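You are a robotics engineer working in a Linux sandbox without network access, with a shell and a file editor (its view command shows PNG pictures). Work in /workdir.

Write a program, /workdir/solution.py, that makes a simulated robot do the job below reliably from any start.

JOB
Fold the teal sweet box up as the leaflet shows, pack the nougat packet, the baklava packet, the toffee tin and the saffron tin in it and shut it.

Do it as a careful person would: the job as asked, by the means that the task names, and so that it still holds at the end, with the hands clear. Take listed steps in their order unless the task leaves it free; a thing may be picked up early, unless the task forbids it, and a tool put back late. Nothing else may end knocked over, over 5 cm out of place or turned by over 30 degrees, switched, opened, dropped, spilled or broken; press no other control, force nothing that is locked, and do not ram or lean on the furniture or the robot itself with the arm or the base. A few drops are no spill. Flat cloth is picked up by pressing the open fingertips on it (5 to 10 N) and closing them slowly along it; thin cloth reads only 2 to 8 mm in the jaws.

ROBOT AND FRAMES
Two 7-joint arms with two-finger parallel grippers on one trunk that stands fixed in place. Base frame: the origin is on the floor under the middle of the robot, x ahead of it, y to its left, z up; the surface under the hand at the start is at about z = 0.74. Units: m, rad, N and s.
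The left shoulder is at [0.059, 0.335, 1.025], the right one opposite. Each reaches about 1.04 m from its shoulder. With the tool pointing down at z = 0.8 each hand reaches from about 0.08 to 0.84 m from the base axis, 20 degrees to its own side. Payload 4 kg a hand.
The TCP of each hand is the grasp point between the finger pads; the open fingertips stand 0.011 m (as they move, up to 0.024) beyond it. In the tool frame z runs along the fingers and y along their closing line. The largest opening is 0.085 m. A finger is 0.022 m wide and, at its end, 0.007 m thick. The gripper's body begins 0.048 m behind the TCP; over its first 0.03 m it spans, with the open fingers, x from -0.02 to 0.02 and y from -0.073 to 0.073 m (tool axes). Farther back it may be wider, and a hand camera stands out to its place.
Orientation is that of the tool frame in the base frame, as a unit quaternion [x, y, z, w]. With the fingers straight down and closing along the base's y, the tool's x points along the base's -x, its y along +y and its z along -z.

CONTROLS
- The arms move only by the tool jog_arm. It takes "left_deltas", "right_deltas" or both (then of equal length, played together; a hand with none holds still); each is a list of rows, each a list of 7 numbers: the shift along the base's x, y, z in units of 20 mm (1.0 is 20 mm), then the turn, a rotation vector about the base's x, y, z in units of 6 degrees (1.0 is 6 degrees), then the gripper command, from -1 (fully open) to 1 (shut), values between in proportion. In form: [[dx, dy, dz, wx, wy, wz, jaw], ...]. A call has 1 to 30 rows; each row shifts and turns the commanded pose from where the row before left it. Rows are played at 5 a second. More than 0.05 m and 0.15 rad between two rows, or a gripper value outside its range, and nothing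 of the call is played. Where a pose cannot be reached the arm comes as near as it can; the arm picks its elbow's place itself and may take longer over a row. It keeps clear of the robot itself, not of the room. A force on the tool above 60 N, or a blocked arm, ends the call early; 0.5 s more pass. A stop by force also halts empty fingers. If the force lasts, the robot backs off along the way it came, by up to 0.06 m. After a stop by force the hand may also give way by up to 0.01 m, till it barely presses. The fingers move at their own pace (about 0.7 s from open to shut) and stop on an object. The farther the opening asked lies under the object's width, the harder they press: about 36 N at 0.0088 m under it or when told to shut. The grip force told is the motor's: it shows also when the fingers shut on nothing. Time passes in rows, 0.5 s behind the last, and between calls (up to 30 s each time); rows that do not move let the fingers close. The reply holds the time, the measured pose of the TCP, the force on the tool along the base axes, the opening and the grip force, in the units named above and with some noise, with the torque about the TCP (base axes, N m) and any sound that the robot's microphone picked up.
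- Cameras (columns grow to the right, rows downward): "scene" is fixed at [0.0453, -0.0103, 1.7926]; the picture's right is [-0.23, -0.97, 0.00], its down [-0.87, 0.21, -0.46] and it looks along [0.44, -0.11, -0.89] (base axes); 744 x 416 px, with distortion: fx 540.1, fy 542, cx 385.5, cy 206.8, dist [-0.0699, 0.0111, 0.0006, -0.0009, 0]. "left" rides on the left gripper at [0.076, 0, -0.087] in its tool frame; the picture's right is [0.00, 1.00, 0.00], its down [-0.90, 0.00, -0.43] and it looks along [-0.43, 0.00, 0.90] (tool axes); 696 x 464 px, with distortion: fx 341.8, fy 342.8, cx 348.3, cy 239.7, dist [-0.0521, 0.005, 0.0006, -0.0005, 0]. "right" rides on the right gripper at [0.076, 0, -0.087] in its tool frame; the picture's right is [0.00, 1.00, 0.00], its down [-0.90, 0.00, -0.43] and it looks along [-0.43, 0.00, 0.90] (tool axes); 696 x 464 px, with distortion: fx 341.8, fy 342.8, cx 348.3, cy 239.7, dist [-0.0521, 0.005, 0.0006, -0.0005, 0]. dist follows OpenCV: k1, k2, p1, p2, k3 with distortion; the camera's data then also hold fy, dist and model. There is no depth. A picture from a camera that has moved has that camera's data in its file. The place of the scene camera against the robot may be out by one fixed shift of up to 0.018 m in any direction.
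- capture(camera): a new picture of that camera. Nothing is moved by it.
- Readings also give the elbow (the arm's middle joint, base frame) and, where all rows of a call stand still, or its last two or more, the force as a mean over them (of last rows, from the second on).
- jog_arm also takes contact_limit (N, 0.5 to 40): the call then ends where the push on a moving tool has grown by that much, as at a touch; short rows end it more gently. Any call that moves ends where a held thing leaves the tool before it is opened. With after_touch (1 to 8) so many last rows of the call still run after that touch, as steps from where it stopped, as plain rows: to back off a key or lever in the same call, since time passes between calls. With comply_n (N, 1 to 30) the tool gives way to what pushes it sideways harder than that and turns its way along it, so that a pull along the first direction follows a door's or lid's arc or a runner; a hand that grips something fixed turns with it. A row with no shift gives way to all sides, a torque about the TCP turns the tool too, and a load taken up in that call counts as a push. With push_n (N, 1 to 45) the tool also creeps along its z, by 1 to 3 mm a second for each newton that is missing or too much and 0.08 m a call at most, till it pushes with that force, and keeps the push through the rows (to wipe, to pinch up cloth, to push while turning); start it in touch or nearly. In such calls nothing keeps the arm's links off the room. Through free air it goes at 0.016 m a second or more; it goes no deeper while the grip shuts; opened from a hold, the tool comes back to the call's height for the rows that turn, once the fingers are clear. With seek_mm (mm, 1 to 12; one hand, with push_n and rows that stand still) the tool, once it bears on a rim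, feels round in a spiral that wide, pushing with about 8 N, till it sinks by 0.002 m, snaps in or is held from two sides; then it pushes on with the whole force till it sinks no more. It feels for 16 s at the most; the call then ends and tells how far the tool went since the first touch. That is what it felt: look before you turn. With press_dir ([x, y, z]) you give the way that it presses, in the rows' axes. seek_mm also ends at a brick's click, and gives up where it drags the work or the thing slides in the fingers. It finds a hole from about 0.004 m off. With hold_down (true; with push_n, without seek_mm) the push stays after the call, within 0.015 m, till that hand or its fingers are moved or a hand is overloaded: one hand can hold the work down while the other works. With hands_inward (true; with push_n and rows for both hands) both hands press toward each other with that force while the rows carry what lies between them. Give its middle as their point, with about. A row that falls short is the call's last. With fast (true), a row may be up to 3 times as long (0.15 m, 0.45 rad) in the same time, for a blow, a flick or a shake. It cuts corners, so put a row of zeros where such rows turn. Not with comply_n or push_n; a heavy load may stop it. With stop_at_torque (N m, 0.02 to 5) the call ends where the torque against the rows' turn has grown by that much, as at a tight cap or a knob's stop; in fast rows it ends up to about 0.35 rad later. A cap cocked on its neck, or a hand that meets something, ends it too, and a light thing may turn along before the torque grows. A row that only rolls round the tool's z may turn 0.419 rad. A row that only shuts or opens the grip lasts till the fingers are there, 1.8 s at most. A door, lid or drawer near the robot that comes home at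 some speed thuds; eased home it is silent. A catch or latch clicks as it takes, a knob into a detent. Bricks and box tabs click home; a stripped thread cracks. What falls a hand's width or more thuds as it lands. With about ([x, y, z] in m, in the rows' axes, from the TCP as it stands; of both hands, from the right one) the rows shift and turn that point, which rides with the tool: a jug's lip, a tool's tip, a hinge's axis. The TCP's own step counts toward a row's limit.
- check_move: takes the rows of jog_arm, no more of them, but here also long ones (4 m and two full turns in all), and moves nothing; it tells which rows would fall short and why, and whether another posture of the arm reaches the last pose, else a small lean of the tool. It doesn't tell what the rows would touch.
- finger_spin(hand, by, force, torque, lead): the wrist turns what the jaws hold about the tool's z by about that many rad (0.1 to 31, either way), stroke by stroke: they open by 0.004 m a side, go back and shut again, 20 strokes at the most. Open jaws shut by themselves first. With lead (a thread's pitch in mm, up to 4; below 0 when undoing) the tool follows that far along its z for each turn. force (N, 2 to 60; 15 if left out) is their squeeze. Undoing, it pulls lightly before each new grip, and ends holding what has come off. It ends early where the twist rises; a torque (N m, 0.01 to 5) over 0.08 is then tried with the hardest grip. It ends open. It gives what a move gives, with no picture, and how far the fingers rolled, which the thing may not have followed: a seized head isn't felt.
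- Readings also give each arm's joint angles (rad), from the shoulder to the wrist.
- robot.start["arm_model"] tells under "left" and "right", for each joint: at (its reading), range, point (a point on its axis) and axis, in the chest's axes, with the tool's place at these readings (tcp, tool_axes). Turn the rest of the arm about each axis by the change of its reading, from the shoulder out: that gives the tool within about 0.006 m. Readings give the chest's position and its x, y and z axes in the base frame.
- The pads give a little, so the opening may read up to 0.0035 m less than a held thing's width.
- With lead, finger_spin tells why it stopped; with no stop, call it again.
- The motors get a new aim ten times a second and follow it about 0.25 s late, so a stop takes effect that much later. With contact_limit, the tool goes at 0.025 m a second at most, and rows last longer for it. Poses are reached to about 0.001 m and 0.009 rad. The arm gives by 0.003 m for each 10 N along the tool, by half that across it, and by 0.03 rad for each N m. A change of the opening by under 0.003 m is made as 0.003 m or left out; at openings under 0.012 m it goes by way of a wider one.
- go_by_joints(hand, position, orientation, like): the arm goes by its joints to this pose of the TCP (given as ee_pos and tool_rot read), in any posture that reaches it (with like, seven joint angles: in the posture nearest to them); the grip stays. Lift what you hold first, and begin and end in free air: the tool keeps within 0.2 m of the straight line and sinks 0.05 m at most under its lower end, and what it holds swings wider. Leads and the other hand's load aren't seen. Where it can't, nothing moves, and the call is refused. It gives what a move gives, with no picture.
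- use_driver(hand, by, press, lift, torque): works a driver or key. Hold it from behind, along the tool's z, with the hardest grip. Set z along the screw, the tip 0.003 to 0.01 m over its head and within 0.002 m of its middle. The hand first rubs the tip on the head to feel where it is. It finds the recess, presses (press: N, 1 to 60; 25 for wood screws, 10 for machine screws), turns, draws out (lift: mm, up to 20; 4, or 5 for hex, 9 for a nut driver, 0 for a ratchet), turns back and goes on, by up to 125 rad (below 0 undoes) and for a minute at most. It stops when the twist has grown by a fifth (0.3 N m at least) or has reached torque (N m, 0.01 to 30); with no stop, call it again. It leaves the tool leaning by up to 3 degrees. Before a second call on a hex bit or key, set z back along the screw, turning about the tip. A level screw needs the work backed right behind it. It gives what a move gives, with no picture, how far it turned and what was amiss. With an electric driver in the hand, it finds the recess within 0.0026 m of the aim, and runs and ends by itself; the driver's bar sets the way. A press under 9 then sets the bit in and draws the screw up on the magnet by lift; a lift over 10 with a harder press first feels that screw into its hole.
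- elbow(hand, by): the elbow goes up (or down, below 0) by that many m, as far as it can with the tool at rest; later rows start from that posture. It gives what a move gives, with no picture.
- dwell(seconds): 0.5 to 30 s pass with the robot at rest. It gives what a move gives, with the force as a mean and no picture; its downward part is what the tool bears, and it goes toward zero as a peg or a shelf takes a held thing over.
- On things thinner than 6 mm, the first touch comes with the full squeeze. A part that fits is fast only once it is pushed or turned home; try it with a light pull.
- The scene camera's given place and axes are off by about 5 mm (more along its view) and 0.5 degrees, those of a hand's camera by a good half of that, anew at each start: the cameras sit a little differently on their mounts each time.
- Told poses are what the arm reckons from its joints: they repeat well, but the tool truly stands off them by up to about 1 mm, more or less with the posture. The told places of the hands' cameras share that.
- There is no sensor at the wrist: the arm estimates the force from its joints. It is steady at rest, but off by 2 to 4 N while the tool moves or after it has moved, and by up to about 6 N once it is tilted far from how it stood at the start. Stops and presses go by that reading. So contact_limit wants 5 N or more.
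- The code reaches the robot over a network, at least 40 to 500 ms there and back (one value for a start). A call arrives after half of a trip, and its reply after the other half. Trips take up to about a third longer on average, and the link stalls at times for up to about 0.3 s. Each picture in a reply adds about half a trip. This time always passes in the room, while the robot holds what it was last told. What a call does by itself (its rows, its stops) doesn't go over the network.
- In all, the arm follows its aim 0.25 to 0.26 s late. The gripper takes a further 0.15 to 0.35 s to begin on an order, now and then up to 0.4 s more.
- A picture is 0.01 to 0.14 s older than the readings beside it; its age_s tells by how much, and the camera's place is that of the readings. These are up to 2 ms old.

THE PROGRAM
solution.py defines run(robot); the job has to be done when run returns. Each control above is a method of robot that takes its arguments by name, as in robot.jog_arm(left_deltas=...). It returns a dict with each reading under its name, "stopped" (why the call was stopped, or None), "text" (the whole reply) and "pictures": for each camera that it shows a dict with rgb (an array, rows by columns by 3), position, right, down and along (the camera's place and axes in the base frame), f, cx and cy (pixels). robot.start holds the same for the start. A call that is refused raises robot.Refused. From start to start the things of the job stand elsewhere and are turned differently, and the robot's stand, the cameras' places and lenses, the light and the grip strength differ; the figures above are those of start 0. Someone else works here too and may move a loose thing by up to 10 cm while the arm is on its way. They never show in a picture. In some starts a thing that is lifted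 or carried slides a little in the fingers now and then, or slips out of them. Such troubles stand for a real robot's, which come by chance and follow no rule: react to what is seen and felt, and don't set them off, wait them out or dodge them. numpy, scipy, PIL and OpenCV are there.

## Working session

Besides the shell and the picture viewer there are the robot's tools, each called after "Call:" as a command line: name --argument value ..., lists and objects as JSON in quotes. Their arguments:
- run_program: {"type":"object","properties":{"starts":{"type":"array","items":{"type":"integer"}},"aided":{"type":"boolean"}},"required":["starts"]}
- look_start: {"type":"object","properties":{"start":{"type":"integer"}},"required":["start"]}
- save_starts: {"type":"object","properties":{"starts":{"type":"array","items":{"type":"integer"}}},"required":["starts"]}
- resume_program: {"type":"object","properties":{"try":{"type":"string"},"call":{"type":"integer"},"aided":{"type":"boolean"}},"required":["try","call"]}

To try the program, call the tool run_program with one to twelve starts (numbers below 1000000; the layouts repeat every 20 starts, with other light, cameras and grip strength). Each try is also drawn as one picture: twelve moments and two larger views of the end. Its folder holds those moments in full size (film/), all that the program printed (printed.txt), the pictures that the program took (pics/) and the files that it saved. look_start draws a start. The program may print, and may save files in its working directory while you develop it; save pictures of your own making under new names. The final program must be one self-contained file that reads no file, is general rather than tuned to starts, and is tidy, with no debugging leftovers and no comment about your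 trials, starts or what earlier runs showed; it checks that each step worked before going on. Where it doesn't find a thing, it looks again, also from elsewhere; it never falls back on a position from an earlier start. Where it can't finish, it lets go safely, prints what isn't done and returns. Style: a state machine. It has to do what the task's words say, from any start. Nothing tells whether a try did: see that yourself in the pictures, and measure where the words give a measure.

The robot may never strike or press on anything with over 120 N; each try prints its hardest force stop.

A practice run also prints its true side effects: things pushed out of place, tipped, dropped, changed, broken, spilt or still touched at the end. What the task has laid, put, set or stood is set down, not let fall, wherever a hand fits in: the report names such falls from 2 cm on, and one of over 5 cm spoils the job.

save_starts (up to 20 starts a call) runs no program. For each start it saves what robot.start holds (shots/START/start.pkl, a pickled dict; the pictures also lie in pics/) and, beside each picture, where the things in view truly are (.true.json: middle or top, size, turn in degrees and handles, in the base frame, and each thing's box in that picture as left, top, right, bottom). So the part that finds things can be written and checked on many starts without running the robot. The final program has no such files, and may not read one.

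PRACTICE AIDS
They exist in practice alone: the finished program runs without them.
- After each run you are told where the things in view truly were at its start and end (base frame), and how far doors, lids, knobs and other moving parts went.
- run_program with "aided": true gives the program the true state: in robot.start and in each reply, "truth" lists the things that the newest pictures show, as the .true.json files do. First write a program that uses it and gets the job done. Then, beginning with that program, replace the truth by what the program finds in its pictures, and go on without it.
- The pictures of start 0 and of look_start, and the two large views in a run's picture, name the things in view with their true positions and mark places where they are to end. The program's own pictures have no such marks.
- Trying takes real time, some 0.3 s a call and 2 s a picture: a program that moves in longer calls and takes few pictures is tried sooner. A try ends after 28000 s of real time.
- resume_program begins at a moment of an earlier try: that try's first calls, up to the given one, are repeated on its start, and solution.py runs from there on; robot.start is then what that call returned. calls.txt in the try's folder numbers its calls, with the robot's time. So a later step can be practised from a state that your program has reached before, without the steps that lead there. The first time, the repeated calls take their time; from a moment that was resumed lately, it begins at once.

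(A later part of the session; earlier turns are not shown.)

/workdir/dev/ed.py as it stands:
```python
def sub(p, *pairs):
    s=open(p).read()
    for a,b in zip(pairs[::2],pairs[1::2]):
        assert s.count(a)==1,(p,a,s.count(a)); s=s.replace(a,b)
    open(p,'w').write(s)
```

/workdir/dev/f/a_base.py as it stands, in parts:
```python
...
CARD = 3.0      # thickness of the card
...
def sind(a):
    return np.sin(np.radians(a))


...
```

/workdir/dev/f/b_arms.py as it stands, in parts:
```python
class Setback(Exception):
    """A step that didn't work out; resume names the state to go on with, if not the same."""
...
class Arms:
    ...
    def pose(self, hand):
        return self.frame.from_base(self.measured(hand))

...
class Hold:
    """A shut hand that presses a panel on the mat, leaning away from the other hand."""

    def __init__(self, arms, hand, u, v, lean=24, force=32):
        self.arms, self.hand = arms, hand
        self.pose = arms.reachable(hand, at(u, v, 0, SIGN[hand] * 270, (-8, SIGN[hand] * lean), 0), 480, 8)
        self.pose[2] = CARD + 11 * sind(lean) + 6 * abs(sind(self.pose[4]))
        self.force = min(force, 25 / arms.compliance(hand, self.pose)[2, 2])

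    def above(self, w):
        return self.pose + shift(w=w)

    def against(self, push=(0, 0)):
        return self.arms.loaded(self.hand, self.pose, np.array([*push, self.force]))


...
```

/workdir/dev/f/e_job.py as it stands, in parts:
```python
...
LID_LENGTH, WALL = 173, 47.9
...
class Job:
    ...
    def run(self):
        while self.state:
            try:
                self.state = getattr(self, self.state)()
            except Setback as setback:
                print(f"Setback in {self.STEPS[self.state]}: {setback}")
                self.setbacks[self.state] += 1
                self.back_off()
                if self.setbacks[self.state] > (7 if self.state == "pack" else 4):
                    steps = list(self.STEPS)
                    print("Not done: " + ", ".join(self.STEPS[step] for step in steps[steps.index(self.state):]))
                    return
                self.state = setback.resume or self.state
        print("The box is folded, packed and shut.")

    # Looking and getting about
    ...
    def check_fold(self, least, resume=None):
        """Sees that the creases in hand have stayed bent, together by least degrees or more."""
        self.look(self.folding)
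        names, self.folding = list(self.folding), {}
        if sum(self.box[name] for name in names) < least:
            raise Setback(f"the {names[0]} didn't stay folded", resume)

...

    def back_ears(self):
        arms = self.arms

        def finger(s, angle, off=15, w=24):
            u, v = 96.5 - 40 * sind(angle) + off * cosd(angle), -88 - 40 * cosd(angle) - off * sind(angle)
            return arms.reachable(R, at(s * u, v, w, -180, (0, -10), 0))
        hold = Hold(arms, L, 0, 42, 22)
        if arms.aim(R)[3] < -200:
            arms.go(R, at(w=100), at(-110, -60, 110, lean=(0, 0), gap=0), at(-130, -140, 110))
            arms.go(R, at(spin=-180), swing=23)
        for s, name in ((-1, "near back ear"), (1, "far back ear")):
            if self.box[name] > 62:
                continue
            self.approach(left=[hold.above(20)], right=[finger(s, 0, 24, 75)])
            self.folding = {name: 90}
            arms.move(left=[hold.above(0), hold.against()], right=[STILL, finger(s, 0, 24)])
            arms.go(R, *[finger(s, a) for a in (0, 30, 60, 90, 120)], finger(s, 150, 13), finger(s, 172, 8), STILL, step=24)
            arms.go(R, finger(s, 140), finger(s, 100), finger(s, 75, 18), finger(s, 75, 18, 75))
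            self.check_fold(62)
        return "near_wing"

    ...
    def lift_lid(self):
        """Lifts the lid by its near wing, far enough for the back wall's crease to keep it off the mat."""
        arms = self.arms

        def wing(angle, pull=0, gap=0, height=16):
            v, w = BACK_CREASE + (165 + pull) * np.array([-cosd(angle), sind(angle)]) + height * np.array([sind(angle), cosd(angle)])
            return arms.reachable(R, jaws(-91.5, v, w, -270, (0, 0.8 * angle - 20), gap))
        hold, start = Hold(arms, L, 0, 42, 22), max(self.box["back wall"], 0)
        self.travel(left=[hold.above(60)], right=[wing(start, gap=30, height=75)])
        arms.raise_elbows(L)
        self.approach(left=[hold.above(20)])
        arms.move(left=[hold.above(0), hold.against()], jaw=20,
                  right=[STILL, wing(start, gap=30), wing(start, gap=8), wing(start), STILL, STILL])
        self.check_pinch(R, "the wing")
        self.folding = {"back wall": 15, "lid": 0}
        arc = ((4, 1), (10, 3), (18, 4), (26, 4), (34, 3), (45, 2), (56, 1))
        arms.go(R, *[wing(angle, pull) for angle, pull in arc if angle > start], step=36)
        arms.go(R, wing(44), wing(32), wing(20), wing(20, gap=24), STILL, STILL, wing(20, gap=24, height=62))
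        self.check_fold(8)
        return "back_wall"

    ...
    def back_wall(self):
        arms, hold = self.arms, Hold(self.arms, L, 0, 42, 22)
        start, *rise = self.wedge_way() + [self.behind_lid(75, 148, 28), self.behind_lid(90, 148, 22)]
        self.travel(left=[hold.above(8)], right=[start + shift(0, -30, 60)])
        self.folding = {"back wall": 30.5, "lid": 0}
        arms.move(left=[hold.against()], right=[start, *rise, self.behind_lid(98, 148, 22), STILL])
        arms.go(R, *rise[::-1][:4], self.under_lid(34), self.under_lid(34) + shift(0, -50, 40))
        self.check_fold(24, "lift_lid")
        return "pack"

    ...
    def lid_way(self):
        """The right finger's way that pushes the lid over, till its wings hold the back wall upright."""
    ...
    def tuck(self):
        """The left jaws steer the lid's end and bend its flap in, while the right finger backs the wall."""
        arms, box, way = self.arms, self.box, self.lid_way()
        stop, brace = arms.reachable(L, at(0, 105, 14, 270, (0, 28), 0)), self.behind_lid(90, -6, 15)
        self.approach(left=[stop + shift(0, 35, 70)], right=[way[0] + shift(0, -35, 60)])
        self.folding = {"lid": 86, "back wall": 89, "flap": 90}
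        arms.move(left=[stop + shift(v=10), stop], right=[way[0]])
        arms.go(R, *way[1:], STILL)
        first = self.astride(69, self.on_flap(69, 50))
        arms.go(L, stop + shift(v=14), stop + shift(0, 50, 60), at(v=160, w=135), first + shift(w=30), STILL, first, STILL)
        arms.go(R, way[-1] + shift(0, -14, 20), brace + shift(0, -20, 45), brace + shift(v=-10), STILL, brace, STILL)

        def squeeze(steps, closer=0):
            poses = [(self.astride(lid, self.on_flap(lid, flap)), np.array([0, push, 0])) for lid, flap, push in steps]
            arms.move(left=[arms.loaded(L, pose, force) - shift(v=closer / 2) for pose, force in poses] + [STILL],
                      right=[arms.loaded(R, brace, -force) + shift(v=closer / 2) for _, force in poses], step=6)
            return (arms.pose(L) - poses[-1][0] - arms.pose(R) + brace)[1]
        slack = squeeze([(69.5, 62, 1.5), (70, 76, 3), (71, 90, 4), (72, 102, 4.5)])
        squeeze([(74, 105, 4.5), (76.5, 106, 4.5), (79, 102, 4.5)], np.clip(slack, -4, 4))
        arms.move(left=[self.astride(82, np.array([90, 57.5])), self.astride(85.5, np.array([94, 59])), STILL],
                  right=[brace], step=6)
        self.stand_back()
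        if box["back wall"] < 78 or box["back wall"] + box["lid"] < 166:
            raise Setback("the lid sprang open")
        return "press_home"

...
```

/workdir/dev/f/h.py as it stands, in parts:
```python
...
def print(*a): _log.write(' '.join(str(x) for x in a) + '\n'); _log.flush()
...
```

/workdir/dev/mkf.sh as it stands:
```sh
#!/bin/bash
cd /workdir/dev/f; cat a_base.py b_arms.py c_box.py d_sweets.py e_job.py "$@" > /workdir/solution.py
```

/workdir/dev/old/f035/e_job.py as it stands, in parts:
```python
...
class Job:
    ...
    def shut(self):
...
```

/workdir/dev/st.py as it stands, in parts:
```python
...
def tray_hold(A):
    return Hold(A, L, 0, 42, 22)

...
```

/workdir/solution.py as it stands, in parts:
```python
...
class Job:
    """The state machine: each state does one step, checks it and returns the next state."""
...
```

Call:
resume_program --try "037_start60" --call 174 --aided true

```text
start 60: the program ran to its end; ended at 635 s after 258 calls; force stops 0; side effects: none; picture: runs/043_start60/film.png
truly, at the start (base frame, m): teal sweet box middle [0.493, -0.027, 0.745], turned 178.0 degrees; nougat packet middle [0.588, 0.276, 0.754], turned -2.0 degrees; teal sweet box inside top [0.493, -0.029, 0.747], turned 178.0 degrees; baklava packet middle [0.361, -0.489, 0.753], turned -121.0 degrees; toffee tin middle [0.412, 0.365, 0.749], turned 15.0 degrees; saffron tin middle [0.612, -0.437, 0.753], turned -107.0 degrees; teal sweet box inner wall middle [0.498, 0.143, 0.745], turned to 0.0 degrees (shut 90.0, open 0.0); teal sweet box lid middle [0.486, -0.253, 0.745], turned to 0.0 degrees (shut 90.0, open 0.0); teal sweet box wall top middle [0.497, 0.116, 0.745], turned to -0.0 degrees (shut 90.0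, open 0.0); teal sweet box lid flap middle [0.482, -0.359, 0.745], turned to 0.0 degrees (shut 90.0, open 0.0); teal sweet box front wall middle [0.496, 0.089, 0.745], turned to -0.0 degrees (shut 90.0, open 0.0); teal sweet box right lid wing middle [0.375, -0.253, 0.745], turned to 0.0 degrees (shut 90.0, open 0.0); teal sweet box left lid wing middle [0.596, -0.26, 0.745], turned to 0.0 degrees (shut 90.0, open 0.0); teal sweet box back wall middle [0.489, -0.143, 0.745], turned to -0.0 degrees (shut 90.0, open 0.0); teal sweet box left front ear middle [0.617, 0.086, 0.745], turned to -0.0 degrees (shut 90.0, open 0.0); teal sweet box right front ear middle [0.376, 0.094, 0.745], turned to -0.0 degrees (shut 90.0, open 0.0)
truly, at the end (base frame, m): teal sweet box middle [0.498, -0.023, 0.745], turned -180.0 degrees; nougat packet middle [0.532, -0.062, 0.757], turned 90.0 degrees; teal sweet box inside top [0.498, -0.024, 0.747], turned -180.0 degrees; baklava packet middle [0.462, -0.065, 0.757], turned -90.0 degrees; toffee tin middle [0.534, 0.014, 0.756], turned 79.0 degrees; saffron tin middle [0.46, 0.01, 0.756], turned 137.0 degrees; teal sweet box left lid wing middle [0.592, -0.252, 0.767], turned to 85.8 degrees (shut 90.0, open 0.0); teal sweet box wall top middle [0.498, 0.066, 0.794], turned to 87.5 degrees (shut 90.0, open 0.0); teal sweet box lid flap middle [0.498, -0.352, 0.758], turned to 31.8 degrees (shut 90.0, open 0.0); teal sweet box lid middle [0.498, -0.249, 0.748], turned to -3.3 degrees (shut 90.0, open 0.0); teal sweet box front wall middle [0.498, 0.069, 0.77], turned to 89.4 degrees (shut 90.0, open 0.0); teal sweet box inner wall middle [0.498, 0.062, 0.77], turned to 91.6 degrees (shut 90.0, open 0.0); teal sweet box right lid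 wing middle [0.405, -0.252, 0.767], turned to 85.0 degrees (shut 90.0, open 0.0); teal sweet box right front ear middle [0.43, 0.066, 0.77], turned to 89.6 degrees (shut 90.0, open 0.0); teal sweet box left back ear middle [0.568, -0.111, 0.77], turned to 88.4 degrees (shut 90.0, open 0.0); teal sweet box back wall middle [0.498, -0.138, 0.747], turned to 3.2 degrees (shut 90.0, open 0.0)
truly, parts that move: teal sweet box inner wall turns from 90 (shut) to 0 (open) degrees: 0 at the start, 0 to 91.6 on the way, 91.6 at the end; teal sweet box lid turns from 90 (shut) to 0 (open) degrees: 0 at the start, -4 to 0 on the way, -3.3 at the end; teal sweet box wall top turns from 90 (shut) to 0 (open) degrees: -0 at the start, -0 to 88.9 on the way, 87.5 at the end; teal sweet box lid flap turns from 90 (shut) to 0 (open) degrees: 0 at the start, 0 to 43.9 on the way, 31.8 at the end; teal sweet box front wall turns from 90 (shut) to 0 (open) degrees: -0 at the start, -0 to 90.5 on the way, 89.4 at the end; teal sweet box right lid wing turns from 90 (shut) to 0 (open) degrees: 0 at the start, 0 to 89 on the way, 85 at the end; teal sweet box left lid wing turns from 90 (shut) to 0 (open) degrees: 0 at the start, 0 to 85.8 on the way, 85.8 at the end; teal sweet box back wall turns from 90 (shut) to 0 (open) degrees: -0 at the start, -0 to 30.1 on the way, 3.2 at the end
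```

```bash
cd /workdir/runs/043_start60; cat log.txt | cut -c1-170 | grep -v -E "HELD|LOOK|back_off|== pack|pick_up|let_go" | sed -n '14,135p'
```

```text
  FIND 23 bak True *e-1,0,0 f0.60 m0.92 true -117,-463,9 y-121.0 t4
 24 t293 travel r -117,-461,100 d1,1,0 F1,0,0 g74.9/0 
  FIND 25 bak True *e0,0,0 f0.62 m0.69 e-1,0,-1 f0.61 m0.15 true -117,-463,9 y-121.0 t4
 26 t295 travel r -118,-463,54 d0,0,0 F0,-1,-2 g74.9/0 
  FIND 27 bak True *e0,0,0 f0.66 m0.73 e0,0,0 f0.67 m0.15 true -117,-463,9 y-121.0 t4
 29 t299 feel_down r -117,-463,-1 d0,-1,0 F0,0,0 g74.9/0 
 32 t305 put_in r -151,-171,111 d1,-1,1 F1,0,-2 g46.0/8 
 33 t307 travel r -149,-170,110 d1,0,0 F-1,-1,-2 g46.0/8 
DROP baklava packet -150 -170 110
   NOTE heard: thud
 34 t309 put_in r -149,-170,110 d0,0,0 F0,0,-1 g56.4/0 
Setback in packing the sweets: dropped on purpose
 39 t316 travel l 51,330,250 d1,0,0 F0,0,1 r 49,-441,251 d-1,-1,1 F-2,1,0 
  FIND 42 bak False e2,17,-1 f0.31 m0.25 e32,-300,-83 f0.15 m0.15 true -144,-169,10 y-102.0 t0
 43 t320 travel l -91,390,250 d-1,0,0 F2,-1,0 r -89,-500,251 d1,0,1 F0,1,0 
  FIND 46 bak True *e-1,-1,0 f0.57 m0.25 e24,-304,-80 f0.17 m0.15 true -144,-169,10 y-102.0 t0
 47 t326 travel r -146,-170,100 d-1,0,0 F0,0,0 g74.9/0 
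  FIND 48 bak True *e1,0,-2 f0.51 m0.61 e0,-1,-1 f0.64 m0.15 true -144,-169,10 y-102.0 t0
 49 t328 travel r -143,-170,55 d0,-1,0 F0,0,-1 g74.9/0 bw=19 l=-2
  FIND 50 bak True *e0,-1,0 f0.66 m0.66 e0,0,0 f0.67 m0.15 true -144,-169,10 y-102.0 t0
 52 t332 feel_down r -144,-170,-1 d0,0,0 F0,2,-1 g74.9/0 bw=6
 55 t338 put_in r -152,-35,80 d0,1,0 F0,1,-1 g45.5/7 
 56 t340 travel r -35,-35,75 d0,1,0 F0,0,-1 g45.5/8 
 59 t341 put_in r -35,-38,69 d0,0,0 F-1,0,-1 g45.5/8 
 60 t345 feel_down r -35,-37,2 d0,0,1 F-1,0,1 g45.5/8 
  FIND 62 bak True *e0,-1,-1 f0.68 m0.55 e-1,-2,-1 f0.66 m0.15 true -35,-37,13 y-91.0 t0
 63 t351 travel l 51,330,250 d1,0,0 F0,0,1 r 50,-440,250 d0,0,0 F1,1,-1 Ffe=90
  FIND 66 tof True *e0,0,0 f0.54 m0.81 true -89,393,5 y15.0 t0
 67 t355 travel l -89,393,99 d0,0,1 F1,-1,0 g80.9/0 
  FIND 68 tof True *e0,1,0 f0.61 m0.72 e0,0,0 f0.62 m0.15 true -89,393,5 y15.0 t0
 69 t357 travel l -89,394,53 d0,0,-1 F-1,0,1 g80.9/0 
  FIND 70 tof True *e0,0,0 f0.63 m0.74 e0,0,0 f0.63 m0.15 true -89,393,5 y15.0 t0
 72 t360 feel_down l -89,393,-1 d0,0,0 F1,-1,2 g80.9/0 
   STOP stopped in row 11 (left hand): the held thing left the tool; the commanded pose is now the measured one
 75 t366 travel l 3,88,79 d0,0,0 F0,1,0 g48.4/0 
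Setback in packing the sweets: stopped in row 11 (left hand): the held thing left the tool; the commanded pose is now the measured one
 80 t373 travel l 49,330,250 d-1,0,0 F1,0,1 r 50,-440,250 d0,0,0 F-1,0,0 
  FIND 83 tof True *e-1,0,0 f0.55 m0.80 e-77,234,0 f0.06 m0.15 true -20,166,9 y48.0 t0
 84 t377 travel l -21,165,99 d0,-1,0 F0,2,2 g80.9/0 
  FIND 85 tof True *e-1,0,0 f0.65 m0.58 e0,-1,0 f0.65 m0.15 true -20,166,9 y48.0 t0
 86 t379 travel l -20,166,53 d0,1,0 F0,1,0 g80.9/0 
  FIND 87 tof True *e0,0,0 f0.69 m0.70 e0,0,0 f0.70 m0.15 true -20,166,9 y48.0 t0
 89 t382 feel_down l -20,165,-1 d0,0,0 F1,0,1 g80.9/0 
 92 t387 travel l 37,41,74 d0,-1,0 F1,-1,0 g51.2/17 
 95 t389 put_in l 37,45,69 d0,0,1 F1,0,0 g51.2/17 
 96 t392 feel_down l 37,45,1 d0,0,1 F0,-1,2 g51.2/18 
  FIND 98 tof True e-4,-4,0 f0.27 m0.05 *e0,-1,0 f0.66 m0.15 true 37,45,12 y78.0 t0
 99 t399 travel l 50,331,250 d0,1,0 F-1,1,2 r 50,-440,250 d0,0,0 F1,1,0 
  FIND 102 saf True *e-1,0,0 f0.55 m0.42 true 128,-404,9 y-107.0 t0
 103 t403 travel r 127,-405,99 d0,0,0 F0,2,0 g80.1/0 
  FIND 104 saf True *e0,0,0 f0.52 m0.55 e0,0,0 f0.52 m0.15 true 128,-404,9 y-107.0 t0
 105 t405 travel r 129,-404,54 d0,0,0 F0,0,-1 g80.1/0 
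  FIND 106 saf True *e0,0,0 f0.54 m0.57 e0,0,0 f0.54 m0.15 true 128,-404,9 y-107.0 t0
 108 t408 feel_down r 129,-404,-2 d0,0,0 F1,0,0 g80.1/0 
 111 t415 put_in r -153,-241,110 d-1,-1,0 F0,-1,2 g52.0/16 
 112 t417 travel r -152,-241,110 d0,-1,0 F0,1,-1 g52.0/16 
DROP saffron tin -152 -240 110
   NOTE heard: thud
 113 t419 put_in r -152,-241,110 d0,0,0 F0,1,-1 g62.9/0 
Setback in packing the sweets: dropped on purpose
 118 t426 travel l 51,330,250 d1,0,0 F2,0,1 r 50,-439,251 d0,1,1 F0,0,0 
  FIND 121 saf False e6,-3,0 f0.33 m0.11 e285,-184,0 f0.17 m0.15 true -152,-240,9 y-137.0 t0
 122 t429 travel l -90,391,250 d0,1,0 F-1,0,0 r -90,-500,250 d0,0,0 F-1,0,0 
  FIND 125 saf True *e2,-1,0 f0.43 m0.18 e280,-183,0 f0.23 m0.15 true -153,-240,9 y-137.0 t0
 126 t434 travel r -150,-241,98 d0,0,0 F0,0,-1 g80.3/0 
  FIND 127 saf True *e0,-1,0 f0.51 m0.35 e-1,0,0 f0.53 m0.15 true -153,-240,9 y-137.0 t0
 128 t435 travel r -152,-240,53 d0,1,0 F-1,-1,0 g80.3/0 
  FIND 129 saf True *e-2,-1,0 f0.55 m0.48 e-1,-1,0 f0.55 m0.15 true -153,-240,9 y-137.0 t0
 131 t438 feel_down r -155,-242,-2 d0,0,0 F0,0,-1 g80.3/0 
 134 t445 travel r 20,-190,161 d0,0,1 F0,0,-2 g51.5/17 
DROP saffron tin 20 -190 160
   NOTE heard: thud
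 135 t447 put_in r 20,-190,161 d0,0,0 F0,0,-1 g62.9/0 bw=1
Setback in packing the sweets: dropped on purpose
 140 t454 travel l 50,330,250 d0,0,0 F1,1,0 r 50,-441,250 d0,-1,0 F-1,1,0 
  FIND 143 saf True *e-1,1,0 f0.53 m0.52 e-171,-61,0 f0.14 m0.15 true 22,-188,13 y166.0 t0
 144 t458 travel r 21,-186,98 d0,1,-1 F-1,0,-1 g80.3/0 
  FIND 145 saf True *e-2,2,0 f0.52 m0.59 e-2,1,0 f0.53 m0.15 true 22,-188,13 y166.0 t0
 146 t460 travel r 20,-186,54 d0,1,0 F-1,1,-1 g80.3/0 
  FIND 147 saf True *e-2,1,0 f0.52 m0.62 e-2,1,0 f0.52 m0.15 true 22,-188,13 y166.0 t0
 149 t463 feel_down r 19,-188,-1 d0,0,0 F1,0,0 g80.3/0 
 152 t469 travel r -37,38,74 d0,-1,0 F0,0,0 g52.0/16 
 155 t470 put_in r -37,40,69 d0,1,1 F0,0,-1 g52.0/16 
 156 t474 feel_down r -37,40,1 d0,0,1 F0,-1,0 g52.0/16 
  FIND 158 saf True *e0,-1,0 f0.57 m0.35 e0,-2,0 f0.58 m0.15 true -37,39,12 y136.0 t0
== tuck call 158 t476
 159 t480 travel l 0,140,84 d0,0,0 F2,0,0 r 0,-372,74 d0,0,1 F-1,0,0 
 163 t482 tuck l 1,112,13 d1,7,-1 F1,11,3 r 1,-342,14 d1,-4,1 F1,-6,3 fl=23
 164 t486 tuck r 1,-37,72 d1,0,0 F0,1,0 bw=4
 165 t491 tuck l 0,67,98 d0,0,0 F-1,-1,2 g49.7/0 
 166 t493 tuck r 0,-104,40 d0,0,0 F-1,1,0 
 167 t496 squeeze l 0,49,81 d0,0,0 F1,0,0 g49.9/0 r 0,-102,40 d0,-1,-1 F-1,-1,0 
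 168 t498 squeeze l 0,53,63 d0,0,0 F1,0,1 g49.9/0 r 1,-104,40 d1,-1,0 F-1,0,-1 
 169 t499 tuck l 0,69,57 d0,0,0 F-1,1,0 g49.9/0 r 0,-104,40 d0,0,0 F0,0,0 
 170 t502 stand_bac l 40,220,190 d0,0,0 F1,0,1 r 40,-260,190 d0,0,0 F0,1,-1 fl=33
Setback in closing the lid and tucking its flap in: the lid sprang open
== tuck call 178 t507
 179 t512 travel l 1,140,84 d1,0,0 F1,2,0 r -1,-373,73 d-1,0,0 F1,1,0 
 183 t514 tuck l 1,109,13 d1,4,-1 F0,9,2 r 1,-340,14 d1,-2,1 F0,-5,3 l=-4 fl=17
 184 t518 tuck r 0,-37,72 d0,0,0 F-1,1,-1 
 185 t523 tuck l 0,67,97 d0,0,0 F2,1,0 g50.4/0 
 186 t525 tuck r 0,-104,41 d0,0,0 F1,0,-1 
 187 t527 squeeze l -1,49,81 d-1,0,0 F1,2,1 g50.4/0 r 0,-102,41 d0,-1,0 F2,0,-1 
 188 t529 squeeze l 0,54,63 d0,0,0 F2,1,0 g50.4/0 r 0,-103,41 d0,0,0 F1,1,-1 
 189 t531 tuck l 0,68,56 d0,-1,0 F1,0,1 g50.4/0 r 0,-104,41 d0,0,0 F0,0,0 
 190 t534 stand_bac l 41,220,190 d1,0,0 F0,-1,1 r 40,-260,190 d0,0,0 F0,0,1 fl=32
Setback in closing the lid and tucking its flap in: the lid sprang open
== tuck call 198 t539
 199 t544 travel l 0,140,84 d0,0,0 F3,0,1 r 1,-373,73 d1,0,0 F1,0,-1 
 203 t545 tuck l 1,110,13 d1,5,-1 F-1,10,1 r -1,-340,14 d-1,-2,1 F-1,-3,3 fl=17
 204 t550 tuck r 0,-37,73 d0,0,1 F0,0,1 
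 205 t554 tuck l 0,66,97 d0,-1,-1 F2,0,0 g49.9/0 
 206 t557 tuck r -1,-104,41 d-1,0,0 F0,1,1 
 207 t559 squeeze l 0,49,81 d0,0,0 F-1,1,1 g49.9/0 r -1,-102,41 d-1,-1,0 F-1,1,0 
 208 t561 squeeze l 1,54,63 d1,0,0 F0,-1,0 g49.9/0 r -1,-103,42 d-1,0,1 F1,1,0 
 209 t563 tuck l 0,69,56 d0,0,0 F1,0,1 g49.9/0 r -1,-104,41 d-1,0,0 F-1,0,0 
 210 t566 stand_bac l 40,220,190 d0,0,0 F1,0,0 r 40,-261,191 d0,-1,1 F-2,1,-1 fl=32
Setback in closing the lid and tucking its flap in: the lid sprang open
== tuck call 218 t571
 219 t575 travel l 0,140,84 d0,0,0 F2,2,1 r -1,-373,73 d-1,-1,0 F-1,0,0 
 223 t577 tuck l 1,110,14 d1,5,0 F0,8,2 r 0,-339,14 d0,-2,1 F0,-3,1 fl=18
 224 t582 tuck r 0,-37,73 d0,0,1 F0,0,0 
```

View /workdir/runs/043_start60/film.png

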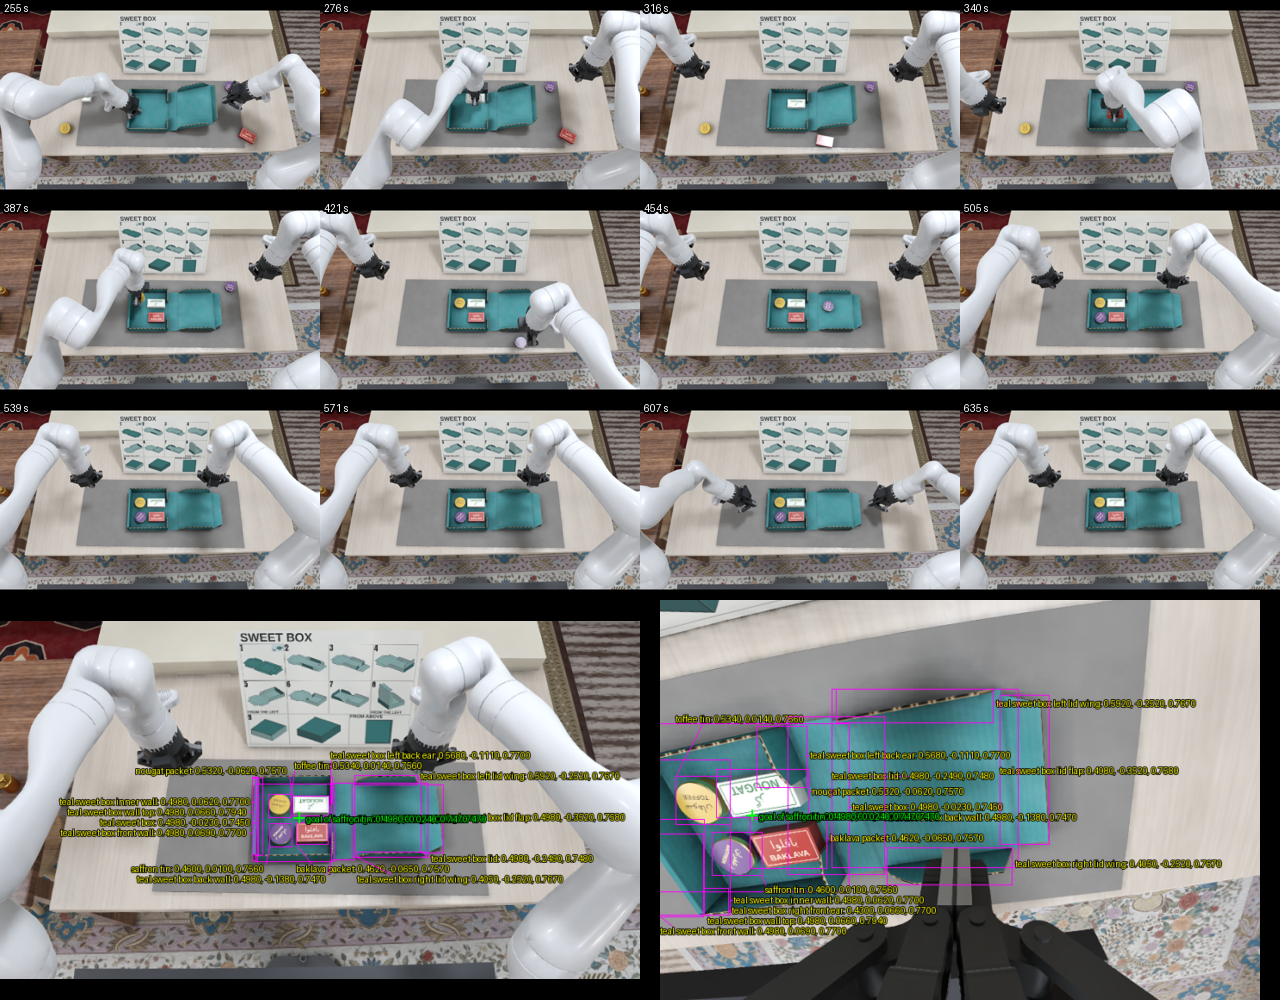

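```bash
cd /workdir/dev; python3 - <<'E'
from ed import sub
sub('f/b_arms.py', '''    """A shut hand that presses a panel on the mat, leaning away from the other hand."""

    def __init__(self, arms, hand, u, v, lean=24, force=32):''', '''    """A shut hand that presses the box on the mat, leaning away from the other hand."""

    def __init__(self, arms, hand, u, v, lean=24, force=32, height=CARD):''',
'self.pose[2] = CARD + 11 * sind(lean)', 'self.pose[2] = height + 11 * sind(lean)')
sub('f/e_job.py',
'''    def back_ears(self):
''', '''    def tray_hold(self):
        """The left hand holds the tray down by its floor or, once that is full, by the front wall."""
        if self.unpacked:
            return Hold(self.arms, L, 0, 42, 22)
        return Hold(self.arms, L, 0, 88, 10, force=18, height=WALL + CARD)

    def back_ears(self):
''',
'''        hold = Hold(arms, L, 0, 42, 22)
''', '''        hold = self.tray_hold()
''',
'hold, start = Hold(arms, L, 0, 42, 22), max', 'hold, start = self.tray_hold(), max',
'arms, hold = self.arms, Hold(self.arms, L, 0, 42, 22)', 'arms, hold = self.arms, self.tray_hold()',
'''        self.check_fold(24, "lift_lid")
        return "pack"''', '''        self.check_fold(24, "lift_lid")
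        return "pack" if self.unpacked else "tuck"''',
'''        arms, box, way = self.arms, self.box, self.lid_way()
''', '''        arms, box, way = self.arms, self.box, self.lid_way()
        if box["back wall"] + box["lid"] < 16:
            raise Setback("the lid has sunk back on the mat", "lift_lid")
''',
'''                    steps = list(self.STEPS)
                    print("Not done: " + ", ".join(self.STEPS[step] for step in steps[steps.index(self.state):]))
                    return
                self.state = setback.resume or self.state
        print("The box is folded, packed and shut.")
''', '''                    print("Not done: " + ", ".join(self.undone()))
                    return
                self.state = setback.resume or self.state
        print("The box is folded, packed and shut.")

    def undone(self):
        steps = list(self.STEPS)
        for step in steps[steps.index(self.state):]:
            if step == "pack":
                yield from (f"packing the {sweet.name}" for sweet in self.unpacked)
            else:
                yield self.STEPS[step]
''')
E
cat ck.py; grep -n "== tuck" /workdir/runs/043_start60/log.txt | head -2; sed -n '330,334p' /workdir/runs/043_start60/calls.txt | cut -c1-120; cp f/r.py f/r_pack60.py
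```

```text
"""ck.py RUN CALL STATE PACKED -> f/r.py, a begin() for resume_program."""
from rp import *
d,n,state,packed=sys.argv[1],int(sys.argv[2]),sys.argv[3],int(sys.argv[4])
r=Run(d); e=next(e for e in r.ev if e[0]=='follow' and e[1]>n); f=next(e for e in r.ev if e[0]=='find'); first=next(e for e in r.ev if e[0]=='follow')
open('f/r.py','w').write(f'''
def begin(job):
    b = job.box; b.state = np.array({e[3].tolist()}); b.covariance = np.diag({np.diag(e[4]).tolist()}); b.firm = {e[5]}
    job.state = "{state}"; job.arms.frame = b.frame; job.home = Frame(*{first[3][:4].tolist()})
    job.balances = {{k: np.array(v, np.float32) for k, v in { {k:v.tolist() for k,v in f[8].items()} }.items()}}
    for s in job.sweets[:{packed}]:
        job.unpacked.remove(s); s.place = np.array([*b.frame.point([*s.slot, CARD + s.size[2]]), b.frame.yaw + 90])
    print("spins", [job.arms.aim(h)[3] for h in HANDS])
''')
161:== tuck call 158 t476
176:== tuck call 178 t507
330 473.7 s jog_arm
331 475.9 s jog_arm
332 476.0 s capture
333 480.0 s jog_arm
334 480.1 s capture
```

```bash
cd /workdir/dev; python3 ck.py 043_start60 158 tuck 4; cat > f/sab.py <<'E'
_on = Job.on_flap; _left = [1]
def on_flap(lid, flap):
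    if _left and lid > 73: _left.pop(); raise Setback("broken off on purpose")
    return _on(lid, flap)
Job.on_flap = staticmethod(on_flap)
E
./mkf.sh h.py r.py sab.py; python3 -m py_compile /workdir/solution.py
```

```text
(no output)
```

Call:
resume_program --try "043_start60" --call 332 --aided true

```text
start 60: the program ran to its end; ended at 618 s after 91 calls; force stops 0; side effects: gift toffee was dropped, not set down; picture: runs/044_start60/film.png
truly, at the start (base frame, m): teal sweet box middle [0.493, -0.027, 0.745], turned 178.0 degrees; nougat packet middle [0.588, 0.276, 0.754], turned -2.0 degrees; teal sweet box inside top [0.493, -0.029, 0.747], turned 178.0 degrees; baklava packet middle [0.361, -0.489, 0.753], turned -121.0 degrees; toffee tin middle [0.412, 0.365, 0.749], turned 15.0 degrees; saffron tin middle [0.612, -0.437, 0.753], turned -107.0 degrees; teal sweet box inner wall middle [0.498, 0.143, 0.745], turned to 0.0 degrees (shut 90.0, open 0.0); teal sweet box lid middle [0.486, -0.253, 0.745], turned to 0.0 degrees (shut 90.0, open 0.0); teal sweet box wall top middle [0.497, 0.116, 0.745], turned to -0.0 degrees (shut 90.0, open 0.0); teal sweet box lid flap middle [0.482, -0.359, 0.745], turned to 0.0 degrees (shut 90.0, open 0.0); teal sweet box front wall middle [0.496, 0.089, 0.745], turned to -0.0 degrees (shut 90.0, open 0.0); teal sweet box right lid wing middle [0.375, -0.253, 0.745], turned to 0.0 degrees (shut 90.0, open 0.0); teal sweet box left lid wing middle [0.596, -0.26, 0.745], turned to 0.0 degrees (shut 90.0, open 0.0); teal sweet box back wall middle [0.489, -0.143, 0.745], turned to -0.0 degrees (shut 90.0, open 0.0); teal sweet box left front ear middle [0.617, 0.086, 0.745], turned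 to -0.0 degrees (shut 90.0, open 0.0); teal sweet box right front ear middle [0.376, 0.094, 0.745], turned to -0.0 degrees (shut 90.0, open 0.0)
truly, at the end (base frame, m): teal sweet box middle [0.409, 0.108, 0.842], turned -126.0 degrees; nougat packet middle [0.424, 0.078, 0.814], turned 144.0 degrees; teal sweet box inside top [0.41, 0.106, 0.842], turned -126.0 degrees; baklava packet middle [0.442, 0.07, 0.77], turned -35.0 degrees; toffee tin middle [0.541, 0.131, 0.753], turned 8.0 degrees; saffron tin middle [0.358, 0.13, 0.772], turned -37.0 degrees; teal sweet box left lid wing middle [0.418, -0.053, 0.936], turned to 86.3 degrees (shut 90.0, open 0.0); teal sweet box lid middle [0.435, -0.062, 0.842], turned to 40.8 degrees (shut 90.0, open 0.0); teal sweet box lid flap middle [0.363, -0.134, 0.843], turned to 42.7 degrees (shut 90.0, open 0.0); teal sweet box left side middle [0.396, 0.089, 0.939], turned to 89.0 degrees (shut 90.0, open 0.0); teal sweet box left front ear middle [0.323, 0.14, 0.91], turned to 89.6 degrees (shut 90.0, open 0.0); teal sweet box left back ear middle [0.468, 0.037, 0.912], turned to 88.3 degrees (shut 90.0, open 0.0); grey work mat middle [0.491, -0.087, 0.742], turned -92.0 degrees; teal sweet box inner wall middle [0.326, 0.137, 0.842], turned to 92.2 degrees (shut 90.0, open 0.0); teal sweet box front wall middle [0.321, 0.142, 0.842], turned to 89.4 degrees (shut 90.0, open 0.0); teal sweet box back wall middle [0.486, 0.031, 0.842], turned to 50.9 degrees (shut 90.0, open 0.0)
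truly, parts that move: teal sweet box inner wall turns from 90 (shut) to 0 (open) degrees: 0 at the start, 0 to 92.2 on the way, 92.2 at the end; teal sweet box lid turns from 90 (shut) to 0 (open) degrees: 0 at the start, -5.9 to 76 on the way, 40.8 at the end; teal sweet box wall top turns from 90 (shut) to 0 (open) degrees: -0 at the start, -0 to 88.9 on the way, 87.1 at the end; teal sweet box lid flap turns from 90 (shut) to 0 (open) degrees: 0 at the start, 0 to 97.5 on the way, 42.7 at the end; teal sweet box front wall turns from 90 (shut) to 0 (open) degrees: -0 at the start, -0 to 90.6 on the way, 89.4 at the end; teal sweet box right lid wing turns from 90 (shut) to 0 (open) degrees: 0 at the start, 0 to 90.2 on the way, 86.9 at the end; teal sweet box left lid wing turns from 90 (shut) to 0 (open) degrees: 0 at the start, 0 to 87.3 on the way, 86.3 at the end; teal sweet box back wall turns from 90 (shut) to 0 (open) degrees: -0 at the start, -0 to 91.8 on the way, 50.9 at the end
```

```bash
cd /workdir/runs/044_start60; cat log.txt | cut -c1-200 | head -90
```

```text
spins [np.float64(195.97588668507862), np.float64(-270.13907735317656)]
== tuck call 0 t482
Setback in closing the lid and tucking its flap in: the lid has sunk back on the mat
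 1 t484 back_off l 72,240,284 d0,0,0 F1,-1,0 r -37,40,199 d0,-1,-1 F0,0,-1 g60.8/0 fw=89 wt=89 iw=90 bw=2 ns=89 nfe=90 nbe=89 Fs=89 Fbe=89
  LOOK 4 ok=True q[254, 377] cpu0.17 at 498,-31,744,-1 err -1.8,-0.2,0.7,-0.5 
== lift_lid call 4 t484
 5 t488 travel l 1,88,113 d1,0,0 F0,0,0 r -92,-255,78 d0,0,-1 F1,1,0 g29.9/0 l=-2 fl=43 nw=85
 7 t491 travel l -1,88,73 d-1,0,0 F0,-1,2 
  LOOK 10 ok=True q[306, 385] cpu0.13 at 499,-31,744,-1 err -0.7,0.0,0.7,-0.4 
 11 t495 lift_lid l -1,88,50 d3,-2,7 F2,0,13 r -92,-256,22 d0,0,1 F0,0,0 g3.1/21 nw=90
 12 t497 lift_lid r -92,-175,150 d-1,-4,2 F-2,-2,-1 g2.9/22 l=-6
 13 t501 lift_lid r -93,-226,116 d-1,0,0 F1,1,0 g23.9/0 l=-1 nw=87
  LOOK 16 ok=True q[256, 333] cpu0.35 at 499,-32,744,-1 err 0.1,-0.1,0.7,-0.4 bw:7/2 l:2/-1
== back_wall call 16 t501
 17 t504 travel l 0,87,61 d0,-1,0 F0,0,1 r 0,-368,73 d0,0,0 F-1,0,-1 
 18 t508 back_wall l -2,88,50 d2,-2,7 F0,-1,13 r 0,-83,192 d0,-1,0 F-1,0,-1 l=9 Fw=86
 19 t511 back_wall r 1,-323,138 d1,0,0 F-1,0,-2 l=0
  LOOK 22 ok=True q[337, 447] cpu0.33 at 499,-31,744,-1 err 0.1,0.9,0.7,-0.4 bw:33/2 l:-3/-0
== tuck call 22 t511
 23 t515 travel l 0,140,84 d0,0,0 F2,0,-1 r 0,-353,134 d0,0,1 F1,-1,0 
  LOOK 26 ok=True q[326, 468] cpu0.34 at 499,-31,744,-1 err 0.1,1.1,0.7,-0.5 bw:37/2 l:-9/-0
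 27 t517 tuck l 0,105,14 d0,0,0 F3,2,2 r 0,-318,74 d0,0,0 F0,0,0 
 28 t521 tuck r 0,-37,73 d0,0,1 F1,1,2 bw=90 l=67
 29 t526 tuck l 0,67,98 d0,0,0 F0,0,1 g50.4/0 l=69 fl=46
 30 t528 tuck r 0,-104,40 d0,0,-1 F0,0,-1 
 31 t531 squeeze l 0,51,82 d0,2,1 F0,5,3 g51.2/2 r 0,-104,40 d0,-3,-1 F0,-5,0 l=72 fl=98
Setback in closing the lid and tucking its flap in: broken off on purpose
 32 t534 back_off l 0,72,170 d0,0,0 F1,-1,0 g50.4/0 r 0,-127,126 d0,0,-1 F0,1,0 bw=52 l=42 fl=50
  LOOK 35 ok=True q[353, 464] cpu0.35 at 499,-30,744,-1 err -0.8,0.8,0.7,-0.3 bw:51/52 l:43/42 fl:54/50
== tuck call 35 t534
 36 t541 travel l 0,141,84 d0,1,0 F1,0,-1 r 1,-180,76 d1,1,0 F0,0,-1 bw=49 Ffe=90
  LOOK 39 ok=True q[341, 434] cpu0.37 at 499,-30,744,-1 err -0.5,0.5,0.7,-0.2 
 40 t543 tuck l 0,104,13 d0,-1,-1 F2,2,0 r -1,-146,16 d-1,-1,0 F-1,1,0 
 41 t545 tuck r 10,-64,80 d10,-27,8 F-1,-41,17 fw=91 wt=87 iw=92 bw=92 l=40 nbe=128 Fbe=128
 42 t550 tuck l 0,67,97 d0,0,0 F1,0,1 g50.4/0 bw=62 nbe=89 Fbe=89
 43 t552 tuck r -1,-105,40 d-1,-1,-1 F0,1,0 fw=89 bw=46
 44 t555 squeeze l 1,49,81 d1,0,0 F2,0,1 g50.4/0 r -1,-102,41 d-1,-1,0 F0,1,0 
 45 t557 squeeze l 0,54,63 d0,0,0 F2,0,2 g50.4/0 r -1,-104,41 d-1,-1,0 F-1,1,0 
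 46 t558 tuck l 1,68,57 d1,0,1 F2,0,-1 g50.4/0 r 0,-105,41 d0,-1,0 F-2,0,0 
 47 t562 stand_bac l 40,220,190 d0,0,0 F0,1,1 r 40,-261,190 d0,-1,0 F1,1,-1 fl=43
  LOOK 51 ok=True q[56, 446, 223, 470] cpu1.17 at 505,54,744,0 err -0.9,-5.0,0.7,-0.1 bw:43/46 l:35/39 fl:52/43
Setback in closing the lid and tucking its flap in: the lid sprang open
 52 t567 back_off l 39,134,201 d0,0,1 F0,-1,-1 r 29,-346,200 d0,0,0 F0,2,1 
  LOOK 55 ok=True q[242, 478, 242, 478] cpu1.24 at 505,55,744,0 err -0.9,-3.6,0.7,-0.4 bw:41/46 l:37/39 fl:43/43
== tuck call 55 t567
 56 t574 travel l 1,140,84 d1,0,0 F2,1,1 r 0,-183,73 d0,-1,0 F0,1,0 
  LOOK 59 ok=True q[228, 439, 228, 439] cpu1.06 at 507,59,744,-1 err 0.9,0.3,0.7,-0.9 
 60 t577 tuck l 0,104,14 d0,-1,0 F2,2,0 r -1,-146,13 d-1,1,0 F0,1,0 
 61 t579 tuck r 11,-59,78 d11,-22,6 F1,-33,11 bw=91 nbe=113 Fbe=114
 62 t584 tuck l 6,74,106 d6,7,8 F4,17,13 g51.2/3 l=76 nbe=90 Fbe=92
 63 t586 tuck r 0,-103,40 d0,1,0 F0,0,0 bw=51 l=41 nbe=88 Fbe=88
 64 t589 squeeze l 0,49,80 d0,0,-1 F1,1,1 g49.9/0 r 0,-101,41 d0,0,0 F0,0,-1 
 65 t591 squeeze l 1,54,63 d1,0,0 F1,0,1 g49.9/0 r -1,-103,41 d-1,0,0 F0,0,1 
 66 t592 tuck l 0,69,57 d0,0,0 F0,1,-1 g49.9/0 r 0,-104,41 d0,0,0 F0,1,0 
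 67 t595 stand_bac l 40,220,190 d0,0,0 F1,-1,1 r 40,-260,190 d0,0,0 F-1,0,0 
  LOOK 71 ok=False q[5, 430, 47, 411] cpu1.11 at 507,59,744,-1 err 97.9,-48.7,0.7,-54.9 bw:39/51 l:38/41 fl:44/43
Setback in closing the lid and tucking its flap in: the box isn't seen well
 72 t601 back_off l 39,221,200 d0,0,0 F1,0,0 r 41,-260,200 d1,0,0 F0,0,-1 
  LOOK 75 ok=False q[6, 446, 27, 425] cpu1.13 at 507,59,744,-1 err 97.9,-48.7,0.7,-54.9 bw:39/51 l:38/41 fl:44/43
While backing off: the box isn't seen well
 76 t604 back_off l 39,221,199 d0,0,-1 F1,0,0 r 41,-260,200 d0,0,0 F0,0,-1 
  LOOK 79 ok=False q[4, 449, 39, 408] cpu0.74 at 507,59,744,-1 err 97.9,-48.7,0.7,-54.9 bw:39/51 l:38/41 fl:44/43
While backing off: the box isn't seen well
== tuck call 79 t604
 80 t611 travel l 0,141,84 d0,1,0 F2,1,1 r 0,-182,73 d0,0,0 F0,0,1 
  LOOK 83 ok=False q[9, 391, 54, 409] cpu0.82 at 507,59,744,-1 err 97.9,-48.7,0.7,-54.9 bw:39/51
Setback in closing the lid and tucking its flap in: the box isn't seen well
 84 t614 back_off l 0,182,164 d0,-1,1 F2,1,-1 r 0,-224,152 d0,0,0 F0,0,-2 
  LOOK 87 ok=False q[11, 527, 17, 505] cpu1.07 at 507,59,744,-1 err 97.9,-48.7,0.7,-54.9 bw:39/51 l:38/41 fl:44/43
While backing off: the box isn't seen well
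 88 t618 back_off l 0,199,196 d0,-1,1 F1,-1,-1 r 0,-246,195 d1,0,1 F-1,0,0 
  LOOK 91 ok=False q[10, 477, 60, 528] cpu1.04 at 507,59,744,-1 err 97.9,-48.7,0.7,-54.9 bw:39/51 l:38/41 fl:44/43
While backing off: the box isn't seen well
Not done: closing the lid and tucking its flap in, pressing the lid home
```

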